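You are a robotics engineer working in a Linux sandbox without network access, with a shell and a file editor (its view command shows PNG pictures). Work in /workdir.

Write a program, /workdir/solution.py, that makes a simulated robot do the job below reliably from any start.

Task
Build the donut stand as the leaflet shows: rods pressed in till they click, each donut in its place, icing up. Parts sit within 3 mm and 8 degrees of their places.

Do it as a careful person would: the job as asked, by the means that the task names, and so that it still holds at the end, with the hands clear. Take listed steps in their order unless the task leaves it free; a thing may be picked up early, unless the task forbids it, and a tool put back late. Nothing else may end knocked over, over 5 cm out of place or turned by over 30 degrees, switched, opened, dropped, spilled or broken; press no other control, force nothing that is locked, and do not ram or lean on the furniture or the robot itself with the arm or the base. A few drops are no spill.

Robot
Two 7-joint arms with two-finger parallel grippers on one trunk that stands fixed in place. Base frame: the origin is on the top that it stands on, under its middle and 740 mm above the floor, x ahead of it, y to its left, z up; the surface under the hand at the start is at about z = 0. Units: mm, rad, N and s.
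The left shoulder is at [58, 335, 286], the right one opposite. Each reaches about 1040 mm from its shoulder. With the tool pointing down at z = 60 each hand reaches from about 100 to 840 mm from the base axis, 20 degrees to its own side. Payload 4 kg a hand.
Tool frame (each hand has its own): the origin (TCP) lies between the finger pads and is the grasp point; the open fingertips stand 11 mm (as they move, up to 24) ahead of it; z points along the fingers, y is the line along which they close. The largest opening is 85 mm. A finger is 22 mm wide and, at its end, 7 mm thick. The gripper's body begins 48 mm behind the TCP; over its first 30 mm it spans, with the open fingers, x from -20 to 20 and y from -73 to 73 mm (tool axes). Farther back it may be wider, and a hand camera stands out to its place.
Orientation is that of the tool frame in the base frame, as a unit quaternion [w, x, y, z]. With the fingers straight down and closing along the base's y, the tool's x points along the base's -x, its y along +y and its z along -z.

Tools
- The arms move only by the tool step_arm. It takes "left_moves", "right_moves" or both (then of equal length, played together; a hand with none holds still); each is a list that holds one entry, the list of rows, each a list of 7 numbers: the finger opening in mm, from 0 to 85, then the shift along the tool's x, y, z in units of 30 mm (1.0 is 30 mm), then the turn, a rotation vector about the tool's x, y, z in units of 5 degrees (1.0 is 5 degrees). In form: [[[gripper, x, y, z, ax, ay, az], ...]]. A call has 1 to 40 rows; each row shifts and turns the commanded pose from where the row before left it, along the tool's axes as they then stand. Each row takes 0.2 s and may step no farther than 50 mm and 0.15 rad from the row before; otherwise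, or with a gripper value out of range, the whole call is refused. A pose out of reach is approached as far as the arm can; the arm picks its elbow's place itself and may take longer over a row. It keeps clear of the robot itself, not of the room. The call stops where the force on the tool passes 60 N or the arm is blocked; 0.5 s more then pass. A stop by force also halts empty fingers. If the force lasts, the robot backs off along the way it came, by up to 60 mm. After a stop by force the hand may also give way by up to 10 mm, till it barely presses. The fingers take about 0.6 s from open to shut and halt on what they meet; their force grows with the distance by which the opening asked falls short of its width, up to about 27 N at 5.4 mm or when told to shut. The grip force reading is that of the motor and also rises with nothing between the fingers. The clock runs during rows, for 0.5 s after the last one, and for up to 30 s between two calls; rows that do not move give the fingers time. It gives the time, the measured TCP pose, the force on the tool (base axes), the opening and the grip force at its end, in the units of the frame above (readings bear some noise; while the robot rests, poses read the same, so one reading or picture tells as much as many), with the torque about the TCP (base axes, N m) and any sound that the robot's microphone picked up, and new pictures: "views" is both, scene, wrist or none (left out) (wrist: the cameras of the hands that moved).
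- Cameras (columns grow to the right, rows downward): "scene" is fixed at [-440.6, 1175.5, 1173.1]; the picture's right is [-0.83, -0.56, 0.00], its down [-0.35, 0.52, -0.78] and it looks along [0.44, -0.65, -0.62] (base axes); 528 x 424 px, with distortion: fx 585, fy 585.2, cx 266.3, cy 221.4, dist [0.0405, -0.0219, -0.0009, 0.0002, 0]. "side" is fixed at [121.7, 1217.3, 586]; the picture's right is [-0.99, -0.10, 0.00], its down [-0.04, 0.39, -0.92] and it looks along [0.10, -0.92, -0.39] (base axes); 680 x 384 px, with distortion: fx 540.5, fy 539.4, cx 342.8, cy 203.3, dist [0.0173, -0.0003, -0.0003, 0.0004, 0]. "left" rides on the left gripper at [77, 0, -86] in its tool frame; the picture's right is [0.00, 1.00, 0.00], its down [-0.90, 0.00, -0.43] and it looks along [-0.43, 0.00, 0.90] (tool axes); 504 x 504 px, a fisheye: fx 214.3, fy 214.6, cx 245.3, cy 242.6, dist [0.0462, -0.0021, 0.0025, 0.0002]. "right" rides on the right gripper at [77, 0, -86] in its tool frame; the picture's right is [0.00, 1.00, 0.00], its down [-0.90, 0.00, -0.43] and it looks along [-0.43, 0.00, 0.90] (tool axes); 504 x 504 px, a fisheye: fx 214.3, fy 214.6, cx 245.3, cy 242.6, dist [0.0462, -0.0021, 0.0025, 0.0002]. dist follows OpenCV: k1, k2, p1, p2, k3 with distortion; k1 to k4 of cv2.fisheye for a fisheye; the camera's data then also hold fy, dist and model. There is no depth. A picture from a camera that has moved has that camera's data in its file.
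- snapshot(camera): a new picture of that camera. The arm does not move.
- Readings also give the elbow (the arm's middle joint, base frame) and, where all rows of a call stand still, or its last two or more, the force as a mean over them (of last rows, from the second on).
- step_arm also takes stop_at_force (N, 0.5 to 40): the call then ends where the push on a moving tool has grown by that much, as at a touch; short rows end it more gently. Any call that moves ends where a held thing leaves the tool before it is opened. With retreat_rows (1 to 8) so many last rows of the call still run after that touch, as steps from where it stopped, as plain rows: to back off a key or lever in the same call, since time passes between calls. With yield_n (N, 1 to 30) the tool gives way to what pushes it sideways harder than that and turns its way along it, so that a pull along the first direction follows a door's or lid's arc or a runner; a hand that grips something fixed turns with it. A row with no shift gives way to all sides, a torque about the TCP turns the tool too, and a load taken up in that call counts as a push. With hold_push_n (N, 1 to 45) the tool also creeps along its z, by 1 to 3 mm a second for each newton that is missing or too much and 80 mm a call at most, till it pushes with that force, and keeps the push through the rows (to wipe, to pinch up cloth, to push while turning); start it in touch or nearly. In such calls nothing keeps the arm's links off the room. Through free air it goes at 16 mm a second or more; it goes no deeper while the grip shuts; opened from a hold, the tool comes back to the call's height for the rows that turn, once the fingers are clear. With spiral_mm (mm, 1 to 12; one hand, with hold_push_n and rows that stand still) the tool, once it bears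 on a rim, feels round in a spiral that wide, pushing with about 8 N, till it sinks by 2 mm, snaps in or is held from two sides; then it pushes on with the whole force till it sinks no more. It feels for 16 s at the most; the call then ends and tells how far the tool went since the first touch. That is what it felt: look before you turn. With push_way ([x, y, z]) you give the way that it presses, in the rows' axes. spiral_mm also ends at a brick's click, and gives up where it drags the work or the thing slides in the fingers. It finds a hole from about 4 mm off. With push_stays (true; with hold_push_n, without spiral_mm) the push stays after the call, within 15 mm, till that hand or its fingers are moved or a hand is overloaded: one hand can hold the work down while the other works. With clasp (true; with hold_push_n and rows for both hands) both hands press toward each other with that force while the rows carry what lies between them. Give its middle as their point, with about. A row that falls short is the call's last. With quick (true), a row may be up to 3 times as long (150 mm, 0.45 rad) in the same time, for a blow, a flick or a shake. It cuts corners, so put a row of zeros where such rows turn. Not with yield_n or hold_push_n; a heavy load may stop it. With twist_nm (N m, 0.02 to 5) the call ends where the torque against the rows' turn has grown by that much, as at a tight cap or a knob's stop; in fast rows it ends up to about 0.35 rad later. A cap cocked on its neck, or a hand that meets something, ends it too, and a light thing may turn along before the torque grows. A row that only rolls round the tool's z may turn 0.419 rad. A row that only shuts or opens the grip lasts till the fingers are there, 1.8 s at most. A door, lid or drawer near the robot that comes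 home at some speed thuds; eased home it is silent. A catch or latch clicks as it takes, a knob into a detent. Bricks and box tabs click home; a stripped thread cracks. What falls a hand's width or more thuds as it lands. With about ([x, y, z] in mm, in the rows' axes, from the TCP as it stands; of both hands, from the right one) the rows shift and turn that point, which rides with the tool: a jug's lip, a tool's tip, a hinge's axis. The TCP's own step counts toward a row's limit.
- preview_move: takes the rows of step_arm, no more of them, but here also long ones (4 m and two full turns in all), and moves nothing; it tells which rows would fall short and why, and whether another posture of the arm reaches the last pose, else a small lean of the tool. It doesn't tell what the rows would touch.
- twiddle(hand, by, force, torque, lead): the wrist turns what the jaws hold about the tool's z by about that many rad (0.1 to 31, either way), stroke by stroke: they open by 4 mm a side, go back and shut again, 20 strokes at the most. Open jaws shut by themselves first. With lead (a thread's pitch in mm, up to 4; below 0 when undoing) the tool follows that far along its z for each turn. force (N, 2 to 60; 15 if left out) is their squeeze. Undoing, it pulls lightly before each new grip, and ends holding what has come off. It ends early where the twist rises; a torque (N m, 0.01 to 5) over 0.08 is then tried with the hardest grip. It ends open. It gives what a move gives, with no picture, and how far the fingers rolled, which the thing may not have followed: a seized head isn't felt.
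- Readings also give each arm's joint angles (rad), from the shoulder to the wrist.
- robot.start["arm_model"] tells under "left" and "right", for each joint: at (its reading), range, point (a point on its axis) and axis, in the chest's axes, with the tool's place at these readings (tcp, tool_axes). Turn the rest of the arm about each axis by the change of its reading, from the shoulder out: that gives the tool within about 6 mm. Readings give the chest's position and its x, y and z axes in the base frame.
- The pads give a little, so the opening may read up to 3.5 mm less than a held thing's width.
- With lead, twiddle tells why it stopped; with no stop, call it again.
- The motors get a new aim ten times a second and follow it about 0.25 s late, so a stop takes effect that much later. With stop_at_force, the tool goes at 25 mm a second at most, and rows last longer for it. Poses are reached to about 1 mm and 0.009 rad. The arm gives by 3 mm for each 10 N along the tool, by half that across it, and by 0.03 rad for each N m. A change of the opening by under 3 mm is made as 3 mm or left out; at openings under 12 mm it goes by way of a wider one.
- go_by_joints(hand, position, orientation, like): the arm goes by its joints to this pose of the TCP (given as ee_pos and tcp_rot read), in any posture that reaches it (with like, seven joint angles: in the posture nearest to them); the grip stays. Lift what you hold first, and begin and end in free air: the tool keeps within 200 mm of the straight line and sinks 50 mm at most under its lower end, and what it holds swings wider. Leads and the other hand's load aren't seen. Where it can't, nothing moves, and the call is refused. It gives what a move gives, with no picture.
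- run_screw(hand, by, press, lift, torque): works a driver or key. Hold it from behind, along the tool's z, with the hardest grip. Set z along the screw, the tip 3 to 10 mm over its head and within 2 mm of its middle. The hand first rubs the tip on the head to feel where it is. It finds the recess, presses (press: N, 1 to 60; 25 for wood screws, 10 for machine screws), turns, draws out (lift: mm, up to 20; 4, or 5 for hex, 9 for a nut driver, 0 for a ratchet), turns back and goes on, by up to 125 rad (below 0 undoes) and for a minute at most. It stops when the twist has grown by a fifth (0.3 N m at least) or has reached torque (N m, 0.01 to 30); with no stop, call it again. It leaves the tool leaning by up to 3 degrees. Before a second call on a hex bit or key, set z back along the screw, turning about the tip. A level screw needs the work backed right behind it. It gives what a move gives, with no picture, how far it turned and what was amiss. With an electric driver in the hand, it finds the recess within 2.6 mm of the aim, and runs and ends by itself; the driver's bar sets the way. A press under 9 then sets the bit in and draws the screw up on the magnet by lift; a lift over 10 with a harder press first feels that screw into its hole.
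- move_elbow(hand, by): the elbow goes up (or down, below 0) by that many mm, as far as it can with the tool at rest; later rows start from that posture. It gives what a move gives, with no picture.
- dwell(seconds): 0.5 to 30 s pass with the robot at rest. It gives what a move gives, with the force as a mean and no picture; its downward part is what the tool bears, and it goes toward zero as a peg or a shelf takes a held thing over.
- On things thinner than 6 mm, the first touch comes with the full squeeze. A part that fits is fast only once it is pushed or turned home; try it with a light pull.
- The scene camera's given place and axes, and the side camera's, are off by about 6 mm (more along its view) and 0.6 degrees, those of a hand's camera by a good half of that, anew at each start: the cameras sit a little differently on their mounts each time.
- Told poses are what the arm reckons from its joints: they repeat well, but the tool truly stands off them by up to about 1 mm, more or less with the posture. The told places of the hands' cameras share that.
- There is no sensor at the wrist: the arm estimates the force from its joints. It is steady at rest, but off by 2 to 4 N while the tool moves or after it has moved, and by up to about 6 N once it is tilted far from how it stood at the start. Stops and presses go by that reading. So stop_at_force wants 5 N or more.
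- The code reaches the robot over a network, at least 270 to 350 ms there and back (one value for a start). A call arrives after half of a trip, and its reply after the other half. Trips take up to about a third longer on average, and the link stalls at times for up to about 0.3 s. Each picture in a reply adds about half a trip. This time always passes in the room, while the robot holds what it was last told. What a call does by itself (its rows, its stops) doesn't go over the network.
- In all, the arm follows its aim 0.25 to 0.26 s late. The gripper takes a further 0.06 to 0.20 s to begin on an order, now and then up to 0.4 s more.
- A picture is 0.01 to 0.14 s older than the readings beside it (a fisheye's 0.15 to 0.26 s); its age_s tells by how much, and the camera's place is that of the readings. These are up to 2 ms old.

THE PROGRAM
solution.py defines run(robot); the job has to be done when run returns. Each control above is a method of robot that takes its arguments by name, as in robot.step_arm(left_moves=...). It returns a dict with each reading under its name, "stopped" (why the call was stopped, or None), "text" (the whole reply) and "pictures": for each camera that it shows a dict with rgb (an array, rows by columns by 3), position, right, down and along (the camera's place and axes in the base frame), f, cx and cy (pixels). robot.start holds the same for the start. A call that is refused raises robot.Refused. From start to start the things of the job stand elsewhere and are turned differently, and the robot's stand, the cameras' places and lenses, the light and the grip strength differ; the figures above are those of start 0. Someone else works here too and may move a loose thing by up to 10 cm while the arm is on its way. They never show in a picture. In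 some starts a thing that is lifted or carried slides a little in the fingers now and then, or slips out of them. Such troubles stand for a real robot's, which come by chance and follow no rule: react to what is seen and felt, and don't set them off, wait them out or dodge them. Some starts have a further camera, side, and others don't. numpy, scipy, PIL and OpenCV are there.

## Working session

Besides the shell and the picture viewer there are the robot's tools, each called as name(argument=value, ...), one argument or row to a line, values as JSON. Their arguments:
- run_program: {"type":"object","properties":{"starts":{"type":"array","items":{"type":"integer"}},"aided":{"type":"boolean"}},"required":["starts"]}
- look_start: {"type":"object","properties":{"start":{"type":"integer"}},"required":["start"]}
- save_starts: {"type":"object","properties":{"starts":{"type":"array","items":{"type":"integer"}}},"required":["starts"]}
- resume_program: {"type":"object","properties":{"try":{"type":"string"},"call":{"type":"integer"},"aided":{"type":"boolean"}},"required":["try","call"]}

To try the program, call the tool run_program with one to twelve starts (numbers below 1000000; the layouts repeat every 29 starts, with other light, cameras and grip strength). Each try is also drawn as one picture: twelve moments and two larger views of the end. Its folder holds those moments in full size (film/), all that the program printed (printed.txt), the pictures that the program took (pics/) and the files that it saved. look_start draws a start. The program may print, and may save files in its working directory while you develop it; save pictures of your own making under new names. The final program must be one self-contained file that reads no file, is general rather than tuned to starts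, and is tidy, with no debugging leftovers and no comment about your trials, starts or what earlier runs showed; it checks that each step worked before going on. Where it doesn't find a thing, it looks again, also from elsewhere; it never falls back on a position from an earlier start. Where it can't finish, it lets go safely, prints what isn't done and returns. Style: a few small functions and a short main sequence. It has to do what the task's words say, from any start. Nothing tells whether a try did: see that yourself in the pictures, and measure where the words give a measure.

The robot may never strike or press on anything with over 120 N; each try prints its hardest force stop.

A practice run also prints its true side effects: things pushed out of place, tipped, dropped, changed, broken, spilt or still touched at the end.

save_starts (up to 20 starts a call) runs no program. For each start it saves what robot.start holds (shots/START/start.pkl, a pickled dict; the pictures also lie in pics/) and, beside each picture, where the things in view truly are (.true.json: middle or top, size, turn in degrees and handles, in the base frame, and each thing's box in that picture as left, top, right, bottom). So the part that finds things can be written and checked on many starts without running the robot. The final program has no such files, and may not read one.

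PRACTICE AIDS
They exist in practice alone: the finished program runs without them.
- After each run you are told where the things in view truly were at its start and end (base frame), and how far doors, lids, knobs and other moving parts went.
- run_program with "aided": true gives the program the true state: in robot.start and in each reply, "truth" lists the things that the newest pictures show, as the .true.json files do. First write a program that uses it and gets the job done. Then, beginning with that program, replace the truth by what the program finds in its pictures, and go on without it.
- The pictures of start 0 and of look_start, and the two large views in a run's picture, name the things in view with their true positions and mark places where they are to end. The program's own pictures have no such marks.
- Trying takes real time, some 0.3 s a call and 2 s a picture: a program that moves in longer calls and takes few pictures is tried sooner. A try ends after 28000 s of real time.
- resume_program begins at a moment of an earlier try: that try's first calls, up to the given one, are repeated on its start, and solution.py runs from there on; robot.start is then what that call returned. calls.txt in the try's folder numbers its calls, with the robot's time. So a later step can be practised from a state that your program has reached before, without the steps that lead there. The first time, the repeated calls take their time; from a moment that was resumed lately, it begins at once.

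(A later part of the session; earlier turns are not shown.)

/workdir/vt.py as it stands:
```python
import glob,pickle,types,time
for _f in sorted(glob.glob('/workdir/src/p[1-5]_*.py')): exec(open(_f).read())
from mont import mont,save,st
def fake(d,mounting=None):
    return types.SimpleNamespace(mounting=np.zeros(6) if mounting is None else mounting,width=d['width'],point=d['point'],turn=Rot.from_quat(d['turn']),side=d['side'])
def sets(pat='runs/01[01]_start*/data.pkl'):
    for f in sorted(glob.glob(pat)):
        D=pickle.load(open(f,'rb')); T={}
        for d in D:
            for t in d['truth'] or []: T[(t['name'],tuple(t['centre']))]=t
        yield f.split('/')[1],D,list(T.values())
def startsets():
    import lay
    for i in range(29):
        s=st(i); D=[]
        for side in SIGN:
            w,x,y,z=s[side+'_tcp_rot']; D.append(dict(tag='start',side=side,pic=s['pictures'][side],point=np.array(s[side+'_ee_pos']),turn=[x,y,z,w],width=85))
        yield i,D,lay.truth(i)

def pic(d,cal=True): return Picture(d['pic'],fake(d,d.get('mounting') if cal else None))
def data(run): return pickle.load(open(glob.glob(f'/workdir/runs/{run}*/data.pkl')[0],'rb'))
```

```bash
cd /workdir && cat src/p8_hand.py src/p9_main.py src/dbg.py
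```

```text
# ---------------------------------------------------------------- taking a part


@dataclass
class Load:
    """A part in a hand, and the way by which it was taken; its foot lies at inside, in the tool frame."""
    arm: Arm
    part: Part
    grasp: Grasp
    way: Approach
    inside: np.ndarray

    def foot(self):
        return self.arm.point + self.arm.turn.apply(self.inside)

    def found_at(self, foot):
        self.inside = self.arm.turn.inv().apply(foot - self.arm.point)

    def bring(self, foot, stride=40, **feel):
        """Moves the foot to a point, from where the readings put it now."""
        return self.arm.move(self.arm.aim + foot - self.foot(), stride, **feel)


def options(bench, name, place):
    """Parts, arms, grasps and approaches, those first that leave most room at the part and at its place."""
    goal, found = bench.goal(name, place), []
    for side, grasp in itertools.product(SIGN, grasps(goal)):
        settings = setting(side, goal, grasp, bench.built, bench.blocks(), grasp.headings)
        cost = grasp.cost + 0.3 * (side != bench.busy) + 0.5 * bench.setbacks[name, side, grasp.pitch]
        for part in [part for part in bench.loose if part.name == name and settings]:
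            blocks = bench.blocks(part)
            for way in filter(None, (approach(side, part, grasp, heading, blocks) for heading in grasp.headings)):
                onward = min(s.cost + turning_cost(part, way.heading, s.heading) for s in settings)
                found.append((cost + way.cost + onward, part, side, grasp, way))
    return [option[1:] for option in sorted(found, key=lambda option: option[0]) if option[0] < np.inf]


def measure_rack(bench, picture):
    guess = [*bench.rack, 0]
    pose, share = fit(picture, [(far_sides(RACK_EDGE, guess, picture), BLUE, 1)], guess, [4, 4, 2, 0.5], (7, 4, 2))
    note('rack', pose - guess, share)
    if share < 0.5:
        raise Trouble('the rack is not where it was')
    bench.move_frame('rack', pose, [part for part in bench.loose if KIT[part.name][3]])


def measure_ring(picture, part, reach):
    """Where a disc or donut is, within reach of where it is thought to be."""
    found = spot_rings(picture, part.name, part.foot + UP * min(part.height, 21), reach)
    if not found:
        raise Trouble('it is not where it should be')
    guess = Part(part.name, np.array([*found[0][1][:2], part.foot[2]]))
    pose, share = fit(picture, [(outline(guess, picture), None, 1)], [*guess.foot[:2], 0, guess.foot[2]],
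                      [2, 2, 0.01, 0.3], (4, 2))
    note('ring', found[0][0], guess.foot - part.foot, pose[[0, 1, 3]] - part.foot, share)
    return np.array([*pose[:2], part.foot[2]]) if share > 0.4 else guess.foot


def close_on(bench, arm, part, grasp, way):
    """Lowers the open fingers round the part, shuts them and lifts it."""
    low = part.foot + spin(part.yaw + way.heading).apply(grasp.offset)
    arm.move(low + 55 * UP)
    arm.move(low + 40 * UP)
    if not arm.move(arm.aim + low - arm.point, 10, stop_at_force=7):
        raise Trouble('the fingers met something')
    if part.kind in ('disc', 'donut') and apart(measure_ring(bench.look(arm, part), part, 15), part.foot) > 4:
        raise Trouble('it is not between the fingers')
    for opening in (55, 47) if part.kind == 'donut' else (0,):
        arm.grip(opening)
    arm.rest()
    note('grip', arm.width, arm.squeeze, arm.point - low)
    if not arm.holds() or not -12 < arm.width - grasp.width < 3:
        arm.grip(grasp.opening)
        raise Trouble('the fingers missed it')
    bench.load = Load(arm, part, grasp, way, arm.turn.inv().apply(part.foot - arm.point) * [1, 0, 1])
    bench.loose.remove(part)
    arm.loaded = True
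    arm.move(low + 25 * UP, 8)
    arm.move(low + way.clear - way.low)
    arm.move(way.top)


def take(bench, name, place):
    for part, side, grasp, way in options(bench, name, place)[:6]:
        note('take', name, side, grasp.pitch, grasp.width, way.heading, way.cost)
        arm = bench.use(side)
        arm.grip(grasp.opening)
        if way.reached_by(arm):
            break
    else:
        raise Trouble('it is not to be seen, or no hand has room to take it')
    arm.move(way.low + 70 * UP)
    if KIT[name][3]:
        measure_rack(bench, bench.look(arm))
        arm.face(attitude(part.yaw + way.heading, grasp.pitch))
    else:
        part.foot = measure_ring(bench.look(arm, part), part, 25)
    close_on(bench, arm, part, grasp, way)


# ---------------------------------------------------------------- setting a part

# where to try for a hole, in turn, with x along the hand's heading
TRIES = sorted(np.vstack([[0, 0, 0], field(-2.6, 2.6, -2.6, 2.6, 1.29)]), key=lambda p: np.hypot(p[0], 1.3 * p[1]))[:22]


def measure_base(bench, picture):
    guess = [*bench.base, 0]
    edges = [(BRASS_EDGE, BLUE, 1), (far_sides(BASE_EDGE, guess, picture), -(RED + GREEN + BLUE) / 3, 0.7)]
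    pose, share = fit(picture, edges, guess, [2, 2, 0.5, 1], (4, 2))
    note('base', pose - guess, share)
    if share > 0.4:
        bench.move_frame('base', pose, bench.built)


def gauge_rod(load, spot):
    """Touches a rod down on a level spot and looks at its foot, to learn how it sits in the fingers."""
    load.bring(spot + 28 * UP)
    if load.bring(spot - 8 * UP, 10, stop_at_force=6):
        raise Trouble('the rod does not touch down')
    note('touch', load.foot() - spot, load.arm.force)
    load.found_at(np.array([*load.foot()[:2], spot[2]]))
    load.bring(spot + 4 * UP)
    picture, (x, y, z) = load.arm.look(), load.foot()
    pose, share = fit(picture, [(outline(Part(load.part.name, load.foot()), picture), BLUE, 1)], [x, y, 0, z],
                      [2, 2, 0.01, 0.01], (4, 2))
    note('foot', spin(-heading_of(load.arm.turn)).apply(pose[[0, 1, 3]] - [x, y, z]), share)
    if share > 0.5:
        load.found_at(pose[[0, 1, 3]])


def thread(load, mouth, depth, above=22):
    """Lowers the foot through the mouth; where it lands on the rim, lifts it and tries a little aside."""
    arm = load.arm
    arm.clicks = 0
    for offset in TRIES:
        spot = mouth + spin(heading_of(arm.facing)).apply(offset)
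        load.bring(spot + above * UP)
        load.bring(spot - depth * UP, 5, stop_at_force=6)
        note('tried', offset, spin(-heading_of(arm.facing)).apply(load.foot() - mouth), depth, arm.force)
        if arm.clicks or load.foot()[2] < mouth[2] - 3.5:
            return
        above = load.foot()[2] - mouth[2] + 5
        arm.move(arm.aim + 5 * UP)
    raise Trouble('it does not go in')


def press_home(arm, rod):
    """Presses a rod down till it clicks; it slides up in the fingers till the palm bears on it."""
    while not arm.clicks:
        if arm.force[2] > 55 or arm.point[2] + 48 - rod.height < 0:
            raise Trouble('the rod did not click')
        arm.move(arm.aim - 3 * UP)
    note('pressed', arm.point, arm.force)
    arm.move(arm.point)


def release(bench, way):
    arm = bench.load.arm
    arm.grip(bench.load.grasp.opening)
    bench.load = None
    arm.move(arm.aim + 15 * UP, 8)
    arm.move(np.array([*arm.aim[:2], way.clear[2]]))


def carry(bench, place):
    """Brings the load above its place; gives the way by which it is to go down."""
    load = bench.load
    ways = setting(load.arm.side, bench.goal(load.part.name, place), load.grasp, bench.built, bench.blocks(),
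                   load.grasp.headings)
    costs = [way.cost + turning_cost(load.part, load.way.heading, way.heading) for way in ways]
    for k in np.argsort(costs)[:5]:
        note('set', place, ways[k].heading, costs[k])
        if costs[k] < np.inf and ways[k].reached_by(load.arm):
            return ways[k]
    raise Trouble('its place is out of reach')


def set_down(bench, place):
    load, way = bench.load, carry(bench, place)
    arm, part, goal = load.arm, load.part, bench.goal(load.part.name, place)
    rods = [rod for rod in bench.built if rod.kind == 'rod' and apart(rod.foot, goal.foot) < 10]
    level = rods[0].foot[2] + rods[0].height if rods else BASE_TOP
    load.bring(np.array([*goal.foot[:2], level + (35 if rods else 55)]))
    measure_base(bench, bench.look(arm).behind([Part(part.name, load.foot(), goal.yaw)]))
    goal = bench.goal(part.name, place)
    mouth = np.array([*goal.foot[:2], level])
    depth = level - (way.low - load.grasp.offset)[2] + {'disc': -0.5, 'donut': -1.5}.get(part.kind, 3)
    arm.face(attitude(goal.yaw + way.heading, load.grasp.pitch))
    if part.kind == 'rod':
        gauge_rod(load, mouth + arm.facing.apply([0, 15, 0]))
        thread(load, mouth, depth, above=4)
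        press_home(arm, part)
    else:
        thread(load, mouth, depth)
    release(bench, way)
    picture = arm.look()
    if part.kind in ('disc', 'donut'):
        measure_ring(picture, goal, 8)
    bench.built.append(goal)
    arm.move(way.top)


# ---------------------------------------------------------------- the job


def put_back(bench):
    """Takes the load back to where it came from; failing that, lets go of it where it touches down."""
    load = bench.load
    load.arm.rise()
    try:
        if load.way.reached_by(load.arm):
            thread(load, load.part.foot + 12 * UP, 14)
    except Trouble as trouble:
        print(f'Putting the {load.part.name} back: {trouble}.')
    if load.arm.loaded:
        load.bring(load.foot() * [1, 1, 0], 10, stop_at_force=6)
    release(bench, load.way)


def free_hand(bench):
    """Gets the working hand empty and above everything."""
    if bench.load and bench.load.arm.loaded:
        bench.setbacks[bench.load.part.name, bench.busy, bench.load.grasp.pitch] += 1
        put_back(bench)
    bench.load = None
    bench.arms[bench.busy].rise()


def look_again(bench):
    """Finds the loose parts anew, and the base and the rack if they have been moved."""
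    for pictures in look_over(bench):
        for which, spot, least in (('base', spot_base, 0.5), ('rack', spot_rack, 0.55)):
            old = getattr(bench, which)
            score, frame = max((spot(p, old, 130, old[2] + np.arange(-30, 31, 2)) for p in pictures), key=lambda f: f[0])
            note('again', which, score, frame - old)
            if score > least and apart(frame, old) > 9:
                bench.move_frame(which, frame, bench.built if which == 'base' else [])
        if take_stock(bench, pictures):
            return


def do_step(bench, name, place):
    """Builds one part in; after a mishap it frees the hand, looks again and begins anew."""
    for attempt in range(5):
        try:
            if attempt:
                look_again(bench)
            take(bench, name, place)
            set_down(bench, place)
            return
        except Trouble as trouble:
            print(f'The {name} ({place}): {trouble}.')
            note('TROUBLE', trouble)
            free_hand(bench)
    raise Trouble(f'the {name} could not be built in')


def run(robot):
    bench = Bench(robot)
    try:
        survey(bench)
        for name, place in STEPS:
            do_step(bench, name, place)
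    except Trouble as trouble:
        print(f'Stopped: {trouble}. Not done:', ', '.join(f'{n} ({p})' for n, p in STEPS[len(bench.built):]))
    else:
        print('The donut stand is built.')
    for arm in bench.arms.values():
        arm.park()




import pickle as _pk, traceback as _tb
_LOG=open('log.txt','w'); _DATA=[]; _S={'n':0,'t':0,'bench':None}
_SKIP=('chest','ee_pos','tcp_rot','wrist_force','ft_torque','gripper_width','finger_force','time_s','elbow','joint angles','joints allow','mean force')
def _f(a):
    if isinstance(a,(np.ndarray,list,tuple)): return '['+' '.join(_f(x) for x in a)+']'
    return f'{a:.2f}' if isinstance(a,(float,np.floating)) else str(a)
def _r(v): return ' '.join(f'{x:.1f}' for x in v)
def note(*a): _LOG.write(f"#{_S['n']} t{_S['t']:.0f} "+' '.join(_f(x) for x in a)+'\n'); _LOG.flush()
class _Spy:
    def __init__(s,r): s.r=r; s.start=r.start; s.Refused=r.Refused
    def __getattr__(s,k):
        def call(**kw):
            try: rep=getattr(s.r,k)(**kw)
            except s.Refused as e: _S['n']+=1; note('REFUSED',k,e); raise
            _S['n']+=1; _S['t']=rep.get('time_s',_S['t']); _S['truth']=rep.get('truth')
            if k!='snapshot':
                x=' | '.join(l.split('; the comm')[0] for l in rep['text'].split('\n') if l.strip() and not any(q in l for q in _SKIP))
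                side=kw.get('hand') or ('left' if 'left_moves' in kw else 'right' if 'right_moves' in kw else _S['bench'].busy)
                if k!='preview_move': note(' .',k[:4],side[0],_r(rep[side+'_ee_pos']),'F',_r(rep[side+'_wrist_force']),'w',rep[side+'_gripper_width'],rep[side+'_finger_force'],_r(rep[side+'_joint angles'])+' e%.0f'%rep[side+'_elbow'][2],x[:400])
                else: note(' . preview',x[:200])
            return rep
        return call
_look=Arm.look
def _spy_look(arm):
    p=_look(arm); b=_S['bench']
    _DATA.append(dict(n=_S['n'],side=arm.side,pic=p.shot,point=arm.point,turn=arm.turn.as_quat(),width=arm.width,mounting=arm.mounting.copy(),truth=_S['truth'],base=b.base,rack=b.rack,
        loose=[(q.name,q.foot.copy(),q.yaw) for q in b.loose],built=[(q.name,q.foot.copy(),q.yaw) for q in b.built],step=_S.get('step')))
    note('picture',len(_DATA)-1)
    return p
Arm.look=_spy_look
_init=Bench.__init__
def _spy_init(b,r): _init(b,r); _S['bench']=b
Bench.__init__=_spy_init
_STATES={}
def _state(b):
    P=lambda ps:[(q.name,q.foot.tolist(),float(q.yaw)) for q in ps]
    return dict(arms={k:(a.aim.tolist(),a.facing.as_quat().tolist(),float(a.opening),a.mounting.tolist()) for k,a in b.arms.items()},
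        base=b.base.tolist(),rack=b.rack.tolist(),busy=b.busy,loose=P(b.loose),built=P(b.built),fences=[tuple(map(float,f)) for f in b.fences],tray=[t.tolist() for t in b.tray])
_do=do_step
_FIRST=len(RESUME[1]['built']) if RESUME else 0
def do_step(b,name,place):
    k=_S['k']=_S.get('k',-1)+1
    if k<_FIRST or COUNT and k>=_FIRST+COUNT: return
    _S['step']=(name,place); _STATES[len(b.built)]=(_S['n'],_state(b)); _pk.dump(_STATES,open('states.pkl','wb'))
    note('STEP',len(b.built),name,place)
    return _do(b,name,place)
if RESUME:
    _S['n']=RESUME[0]
    def survey(b):
        st=RESUME[1]
        for k,(aim,q,o,m) in st['arms'].items():
            a=b.arms[k]; a.aim,a.facing,a.opening=np.array(aim),Rot.from_quat(q),o; a.mounting[:]=m
        b.base,b.rack,b.busy,b.fences=np.array(st['base']),np.array(st['rack']),st['busy'],st['fences']
        b.tray=st.get('tray',[])
        b.loose,b.built=([Part(n,np.array(f),y) for n,f,y in st[k]] for k in ('loose','built'))
_run=run
def run(robot):
    try: _run(_Spy(robot))
    except Exception: print(_tb.format_exc()[-900:])
    finally: _pk.dump(_DATA,open('data.pkl','wb'))
```

```bash
cd /workdir; cat t12.py; cat t14.py; cat lg.sh seg.sh; ls runs | tail -30
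```

```text
from vt import *
from PIL import Image
def brass(rgb,a=0.3,b=0.6):
    yellow=np.log((rgb[...,0]+rgb[...,1]+10)/(2*rgb[...,2]+10))
    return np.clip((yellow-a)/b,0,1)
def spot_rod_top(picture, top, layer, w):
    tip=circle(1,16); tip=tip[tip[:,0]>0]
    marks=[(field(-16,0,-2.5,2.5,1),0,1-w),(2.5*tip,0,w),(field(-16,0,-5.5,5.5,1)[abs(field(-16,0,-5.5,5.5,1)[:,1])>5],0,w-1),(5.5*tip,0,-w)]
    x,y,_=top-picture.pose()[0]
    return best_frame(*search(picture,lambda rgb,seen:[np.where(seen,layer(rgb),0.2)],marks,top,22,np.degrees(np.arctan2(y,x))+np.arange(-30,31,10),0.7))
C=[]
for f in sorted(glob.glob('runs/02[03]*/data.pkl')):
    D=pickle.load(open(f,'rb')); L=open(f.replace('data.pkl','log.txt')).read().split('\n')
    for n in [int(l.split()[0][1:]) for l in L if ' rack [' in l]:
        k=[k for k,d in enumerate(D) if d['n']==n][0]; d=D[k]
        if 'rod' not in d['step'][0] or k+1>=len(D): continue
        top=at(D[k+1]['rack'],KIT[d['step'][0]][3])+KIT[d['step'][0]][2]*UP
        C.append((f.split('/')[1],pic(d),top,heading_of(Rot.from_quat(d['turn']))))
for name,layer,w in (('a',lambda r:np.maximum(brass(r),np.clip((r[...,1]-190)/50,0,0.7)),.5),('b',lambda r:np.maximum(brass(r,.4,.5),np.clip((r[...,1]-215)/30,0,0.8)),.5),
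   ('c',lambda r:np.maximum(brass(r,.5,.4),np.clip((r[...,1]-215)/30,0,0.8)),.5),('d',lambda r:cv2.morphologyEx(brass(r).astype(np.float32),cv2.MORPH_CLOSE,cv2.getStructuringElement(cv2.MORPH_ELLIPSE,(11,11))),.5),
   ('e',lambda r:np.maximum(brass(r,.4,.5),np.clip((r[...,1]-215)/30,0,0.8)),.35)):
    R=[(run,*spot_rod_top(p,top,layer,w),top,h) for run,p,top,h in C]
    E=[(run,s,spin(-h).apply([*(fr[:2]-top[:2]),0])[:2]) for run,s,fr,top,h in R]
    print(name,'min',np.sort([s for _,s,_ in E])[:5].round(2),'med',np.median([e for *_,e in E],0).round(1),[(r[4:],round(float(s),2),e.round().tolist()) for r,s,e in E if np.hypot(*e)>3.2])
from vt import *
from PIL import Image
def brass(rgb):
    return np.clip(2*np.log((rgb[...,0]+rgb[...,1]+10)/(2*rgb[...,2]+10))-0.8,0,1)
def spot_lying_rod(picture,length,middle,reach,yaws=range(0,180,3),cell=2.0):
    half=length/2; rim=border(-half-4,half+4,-8,8,2); 
    marks=[(field(2-half,half-2,-2,2,2),0,1.0),(rim[abs(rim[:,1])==8],0,-0.8),(rim[abs(rim[:,1])<3],0,-0.2)]
    return best_frame(*search(picture,lambda rgb,seen:[np.where(seen,brass(rgb),0.1)],marks,middle,reach,yaws,cell))
import time
for run in ('020_start8','023_start12','023_start15'):
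    D=data(run)
    for k,d in enumerate(D):
        if abs(d['point'][2]-330)<3 and k<(40 if run!='020_start8' else 28):
            p=pic(d); t=time.time(); s,fr=spot_lying_rod(p,126,np.array([270,p.pose()[0][1],14]),260); print(run,k,'%.2f'%s,fr.round(),'%.1fs'%(time.time()-t))
#!/bin/bash
# short log of the last (or given) run
cd /workdir; L=$(ls -d runs/${1:-*}* | tail -1); echo $L
grep -v ' \. dwel\| \. step\|picture\| \. go_b\| \. preview every' $L/log.txt | cut -c1-${2:-200}; grep 'heard' $L/log.txt | grep -v snap | cut -c1-200; tail -n 3 $L/log.txt | cut -c1-300; cat $L/printed.txt
#!/bin/bash
# seg.sh RUN FROM TO : log lines by call number
awk -v a=$2 -v b=$3 '{n=substr($1,2)+0} n>=a && n<=b' /workdir/runs/$1*/log.txt | grep -v 'preview every' | sed -E 's/ (-?[0-9]\.[0-9] ){7}e[0-9]+//; s/stopped in row/stop/; s/the force on the tool changed by as much as was asked/force/; s/ \((right|left) hand\)//' | cut -c1-${4:-170}
015_start0
016_start0
017_start0
018_start0
019_start0
020_start1
020_start2
020_start3
020_start4
020_start5
020_start6
020_start7
020_start8
021_start2
022_start7
023_start10
023_start11
023_start12
023_start13
023_start14
023_start15
023_start16
023_start17
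023_start18
023_start9
024_start10
025_start10
026_start1
026_start9
027_start9
```

```bash
cd /workdir && sed -n '/^import pickle as _pk/,$p' solution.py | sed -n '63,140p'; cat crop.py; cat fy2.py; cat rods.py
```

```text
    arm.look(); t=[t for t in _S['truth'] if name in t['name']][0]
    return t,(heading_of(arm.turn)-t['yaw']+90)%180-90
def do_step(b,name,place):
    if (name,place)!=STEPS[0]: return
    out=open('exp.txt','w')
    for name in ('rose','horseshoe','trophy'):
        part=[p for p in b.loose if p.name==name][0]; g=Grasp(0,tip_offset(0,5,27),5,25)
        opts=[(w.cost,side,h0,w) for side in SIGN for h0 in (0,180) if (w:=approach(side,part,g,h0,b.blocks(part)))]
        if not opts: print('no way',name); continue
        _,side,h0,way=min(opts,key=lambda o:o[0]); arm=b.use(side); arm.grip(30); way.reached_by(arm)
        arm.move(way.low+70*UP); measure_rack(b,b.look(arm)); low=part.foot+g.offset
        for h,up in ((0,25),(8,12),(-8,0),(0,0)):
            t,_=_rel(arm,name); 
            arm.face(attitude(t['yaw']+h0+h)); arm.move(arm.aim+low+up*UP-arm.point,10,stop_at_force=7); arm.move(arm.aim+low+up*UP-arm.point,10,stop_at_force=7)
            arm.grip(0); t1,r1=_rel(arm,name); w1=arm.width; F=arm.force; z=arm.point[2]-low[2]
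            arm.move(arm.aim+(25 if (h,up)==(0,0) else 5)*UP,4); t2,r2=_rel(arm,name); w2=arm.width; c=spin(-t2['yaw']).apply(t2['centre']-arm.point)
            arm.move(low+(up-1)*UP,2,stop_at_force=7); arm.grip(30); arm.move(low+45*UP); t3,r3=_rel(arm,name)
            print(name,h,up,'z %.1f'%z,'rel %.1f %.1f %.1f'%(r1,r2,r3),'tilt',t1['tilt'],t2['tilt'],t3['tilt'],'w',w1,w2,'F',F,'c',c.round(1),file=out,flush=True)
        arm.move(way.clear); arm.rise()
    for side in SIGN:
        for d,pitch in ((90,0),(90,-25),(270,0),(70,10),(110,10)):
            turn=attitude(b.rack[2]+d,pitch); p=at(b.rack,[0,-70,120])-turn.apply([30,0,20]); arm=b.use(side)
            if best_posture(side,[p],turn)[1]>0 and gap_at(p,turn,30,b.blocks())>8 and arm.jump(aloft(side,p,turn,260),turn,[p]):
                arm.move(p); arm.look(); arm.rise()
# crop.py RUN k1,k2,... [half] [scale] [cols] : crops round a point ahead of the TCP
import sys
from vt import *
from PIL import Image
D=data(sys.argv[1]); ks=[int(k) for k in sys.argv[2].split(',')]
half=int(sys.argv[3]) if len(sys.argv)>3 else 100; sc=float(sys.argv[4]) if len(sys.argv)>4 else 2; cols=int(sys.argv[5]) if len(sys.argv)>5 else 4
ims=[]
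for k in ks:
    d=D[k]; p=pic(d); u,v=p.project(d['point']+Rot.from_quat(d['turn']).apply([0,0,50])).astype(int)
    u=np.clip(u,half,504-half); v=np.clip(v,half,504-half)
    im=(255*(d['pic']['rgb'][v-half:v+half,u-half:u+half]/255.)**0.8).astype(np.uint8)
    im=cv2.resize(im,None,fx=sc,fy=sc,interpolation=cv2.INTER_CUBIC); cv2.putText(im,str(k),(4,18),0,0.6,(255,255,0),2); ims.append(im)
Image.fromarray(mont(ims,min(cols,len(ims)))).save('v/a.png')
import sys,pickle,glob,numpy as np,re
from scipy.spatial.transform import Rotation as Rot
def hd(q):
    x,y,_=Rot.from_quat(q).apply([0,1,0]); return np.degrees(np.arctan2(-x,y))
def w(a,m=360): return (a+m/2)%m-m/2
for f in sorted(glob.glob(f'/workdir/runs/{sys.argv[1]}*/data.pkl')):
    D=pickle.load(open(f,'rb')); L=open(f.replace('data.pkl','log.txt')).read().split('\n')
    for k,d in enumerate(D):
        if not d['step'] or d['step'][0] not in('rose','horseshoe','trophy') or not 20<d['width']<25 or k+1>=len(D): continue
        g=lambda d:[t for t in d['truth'] or [] if D[k]['step'][0] in t['name']]
        e=D[k+1]
        if not g(d) or not g(e): continue
        t,u=g(d)[0],g(e)[0]; z=Rot.from_quat(d['turn']).apply([0,0,1])
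        seg=[l for l in L if l.startswith('#') and d['n']<=int(l.split()[0][1:])<=e['n']]
        dep=[re.findall(r'\[(.*?)\]',l)[1].split()[2] for l in seg if 'tried' in l]
        ws=[re.search(r' w (\S+)',l).group(1)[:4] for l in seg if ' w 2' in l]
        print(f.split('/')[3],d['step'][0][:4],d['side'][0],'p%.0f'%np.degrees(np.arccos(min(1,-z[2]))),'rel %.1f -> %.1f'%(w(hd(d['turn'])-t['yaw'],180),w(hd(e['turn'])-u['yaw'],180)),'err %.1f'%w(u['yaw']-e['base'][2]),'z',u['centre'][2],'depths',*dep,'w',ws[0],ws[-1])
import sys,glob,re
for f in sorted(glob.glob(f'/workdir/runs/{sys.argv[1]}*/log.txt')):
    out=None
    for l in open(f):
        if ' take ' in l: 
            a=l.split(); name=a[3][:3] if 'rod' in l else None; pitch=a[6] if name else 0
        if ' grip ' in l: gw=l.split()[3][:3]+'/'+l.split()[4][:2]
        if ' touch ' in l: tz=re.findall(r'\[(.*?)\]',l)[0].split()[2]
        if ' foot ' in l: out=[f.split('/')[3][4:],name,'p'+pitch,gw,'t'+tz[:-1],'f'+','.join(x[:-1] for x in re.findall(r'\[(.*?)\]',l)[0].split()[:2])]; z0=None; continue
        if out is None: continue
        if ' . step' in l: a=l.split(); z=float(a[7]); F=float(a[11])
        if ' tried ' in l: d=float(re.findall(r'\[(.*?)\]',l)[1].split()[2]); out.append('%.1f'%d); z0=z-d; seq=[]
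        elif ' . step' in l and z0 is not None: seq.append('%.0f:%.0f'%(z0-z,F))
        if 'pressed' in l or 'TROUBLE' in l: print(*out,'|',*seq,'FAIL' if 'TROU' in l else ''); out=None
```

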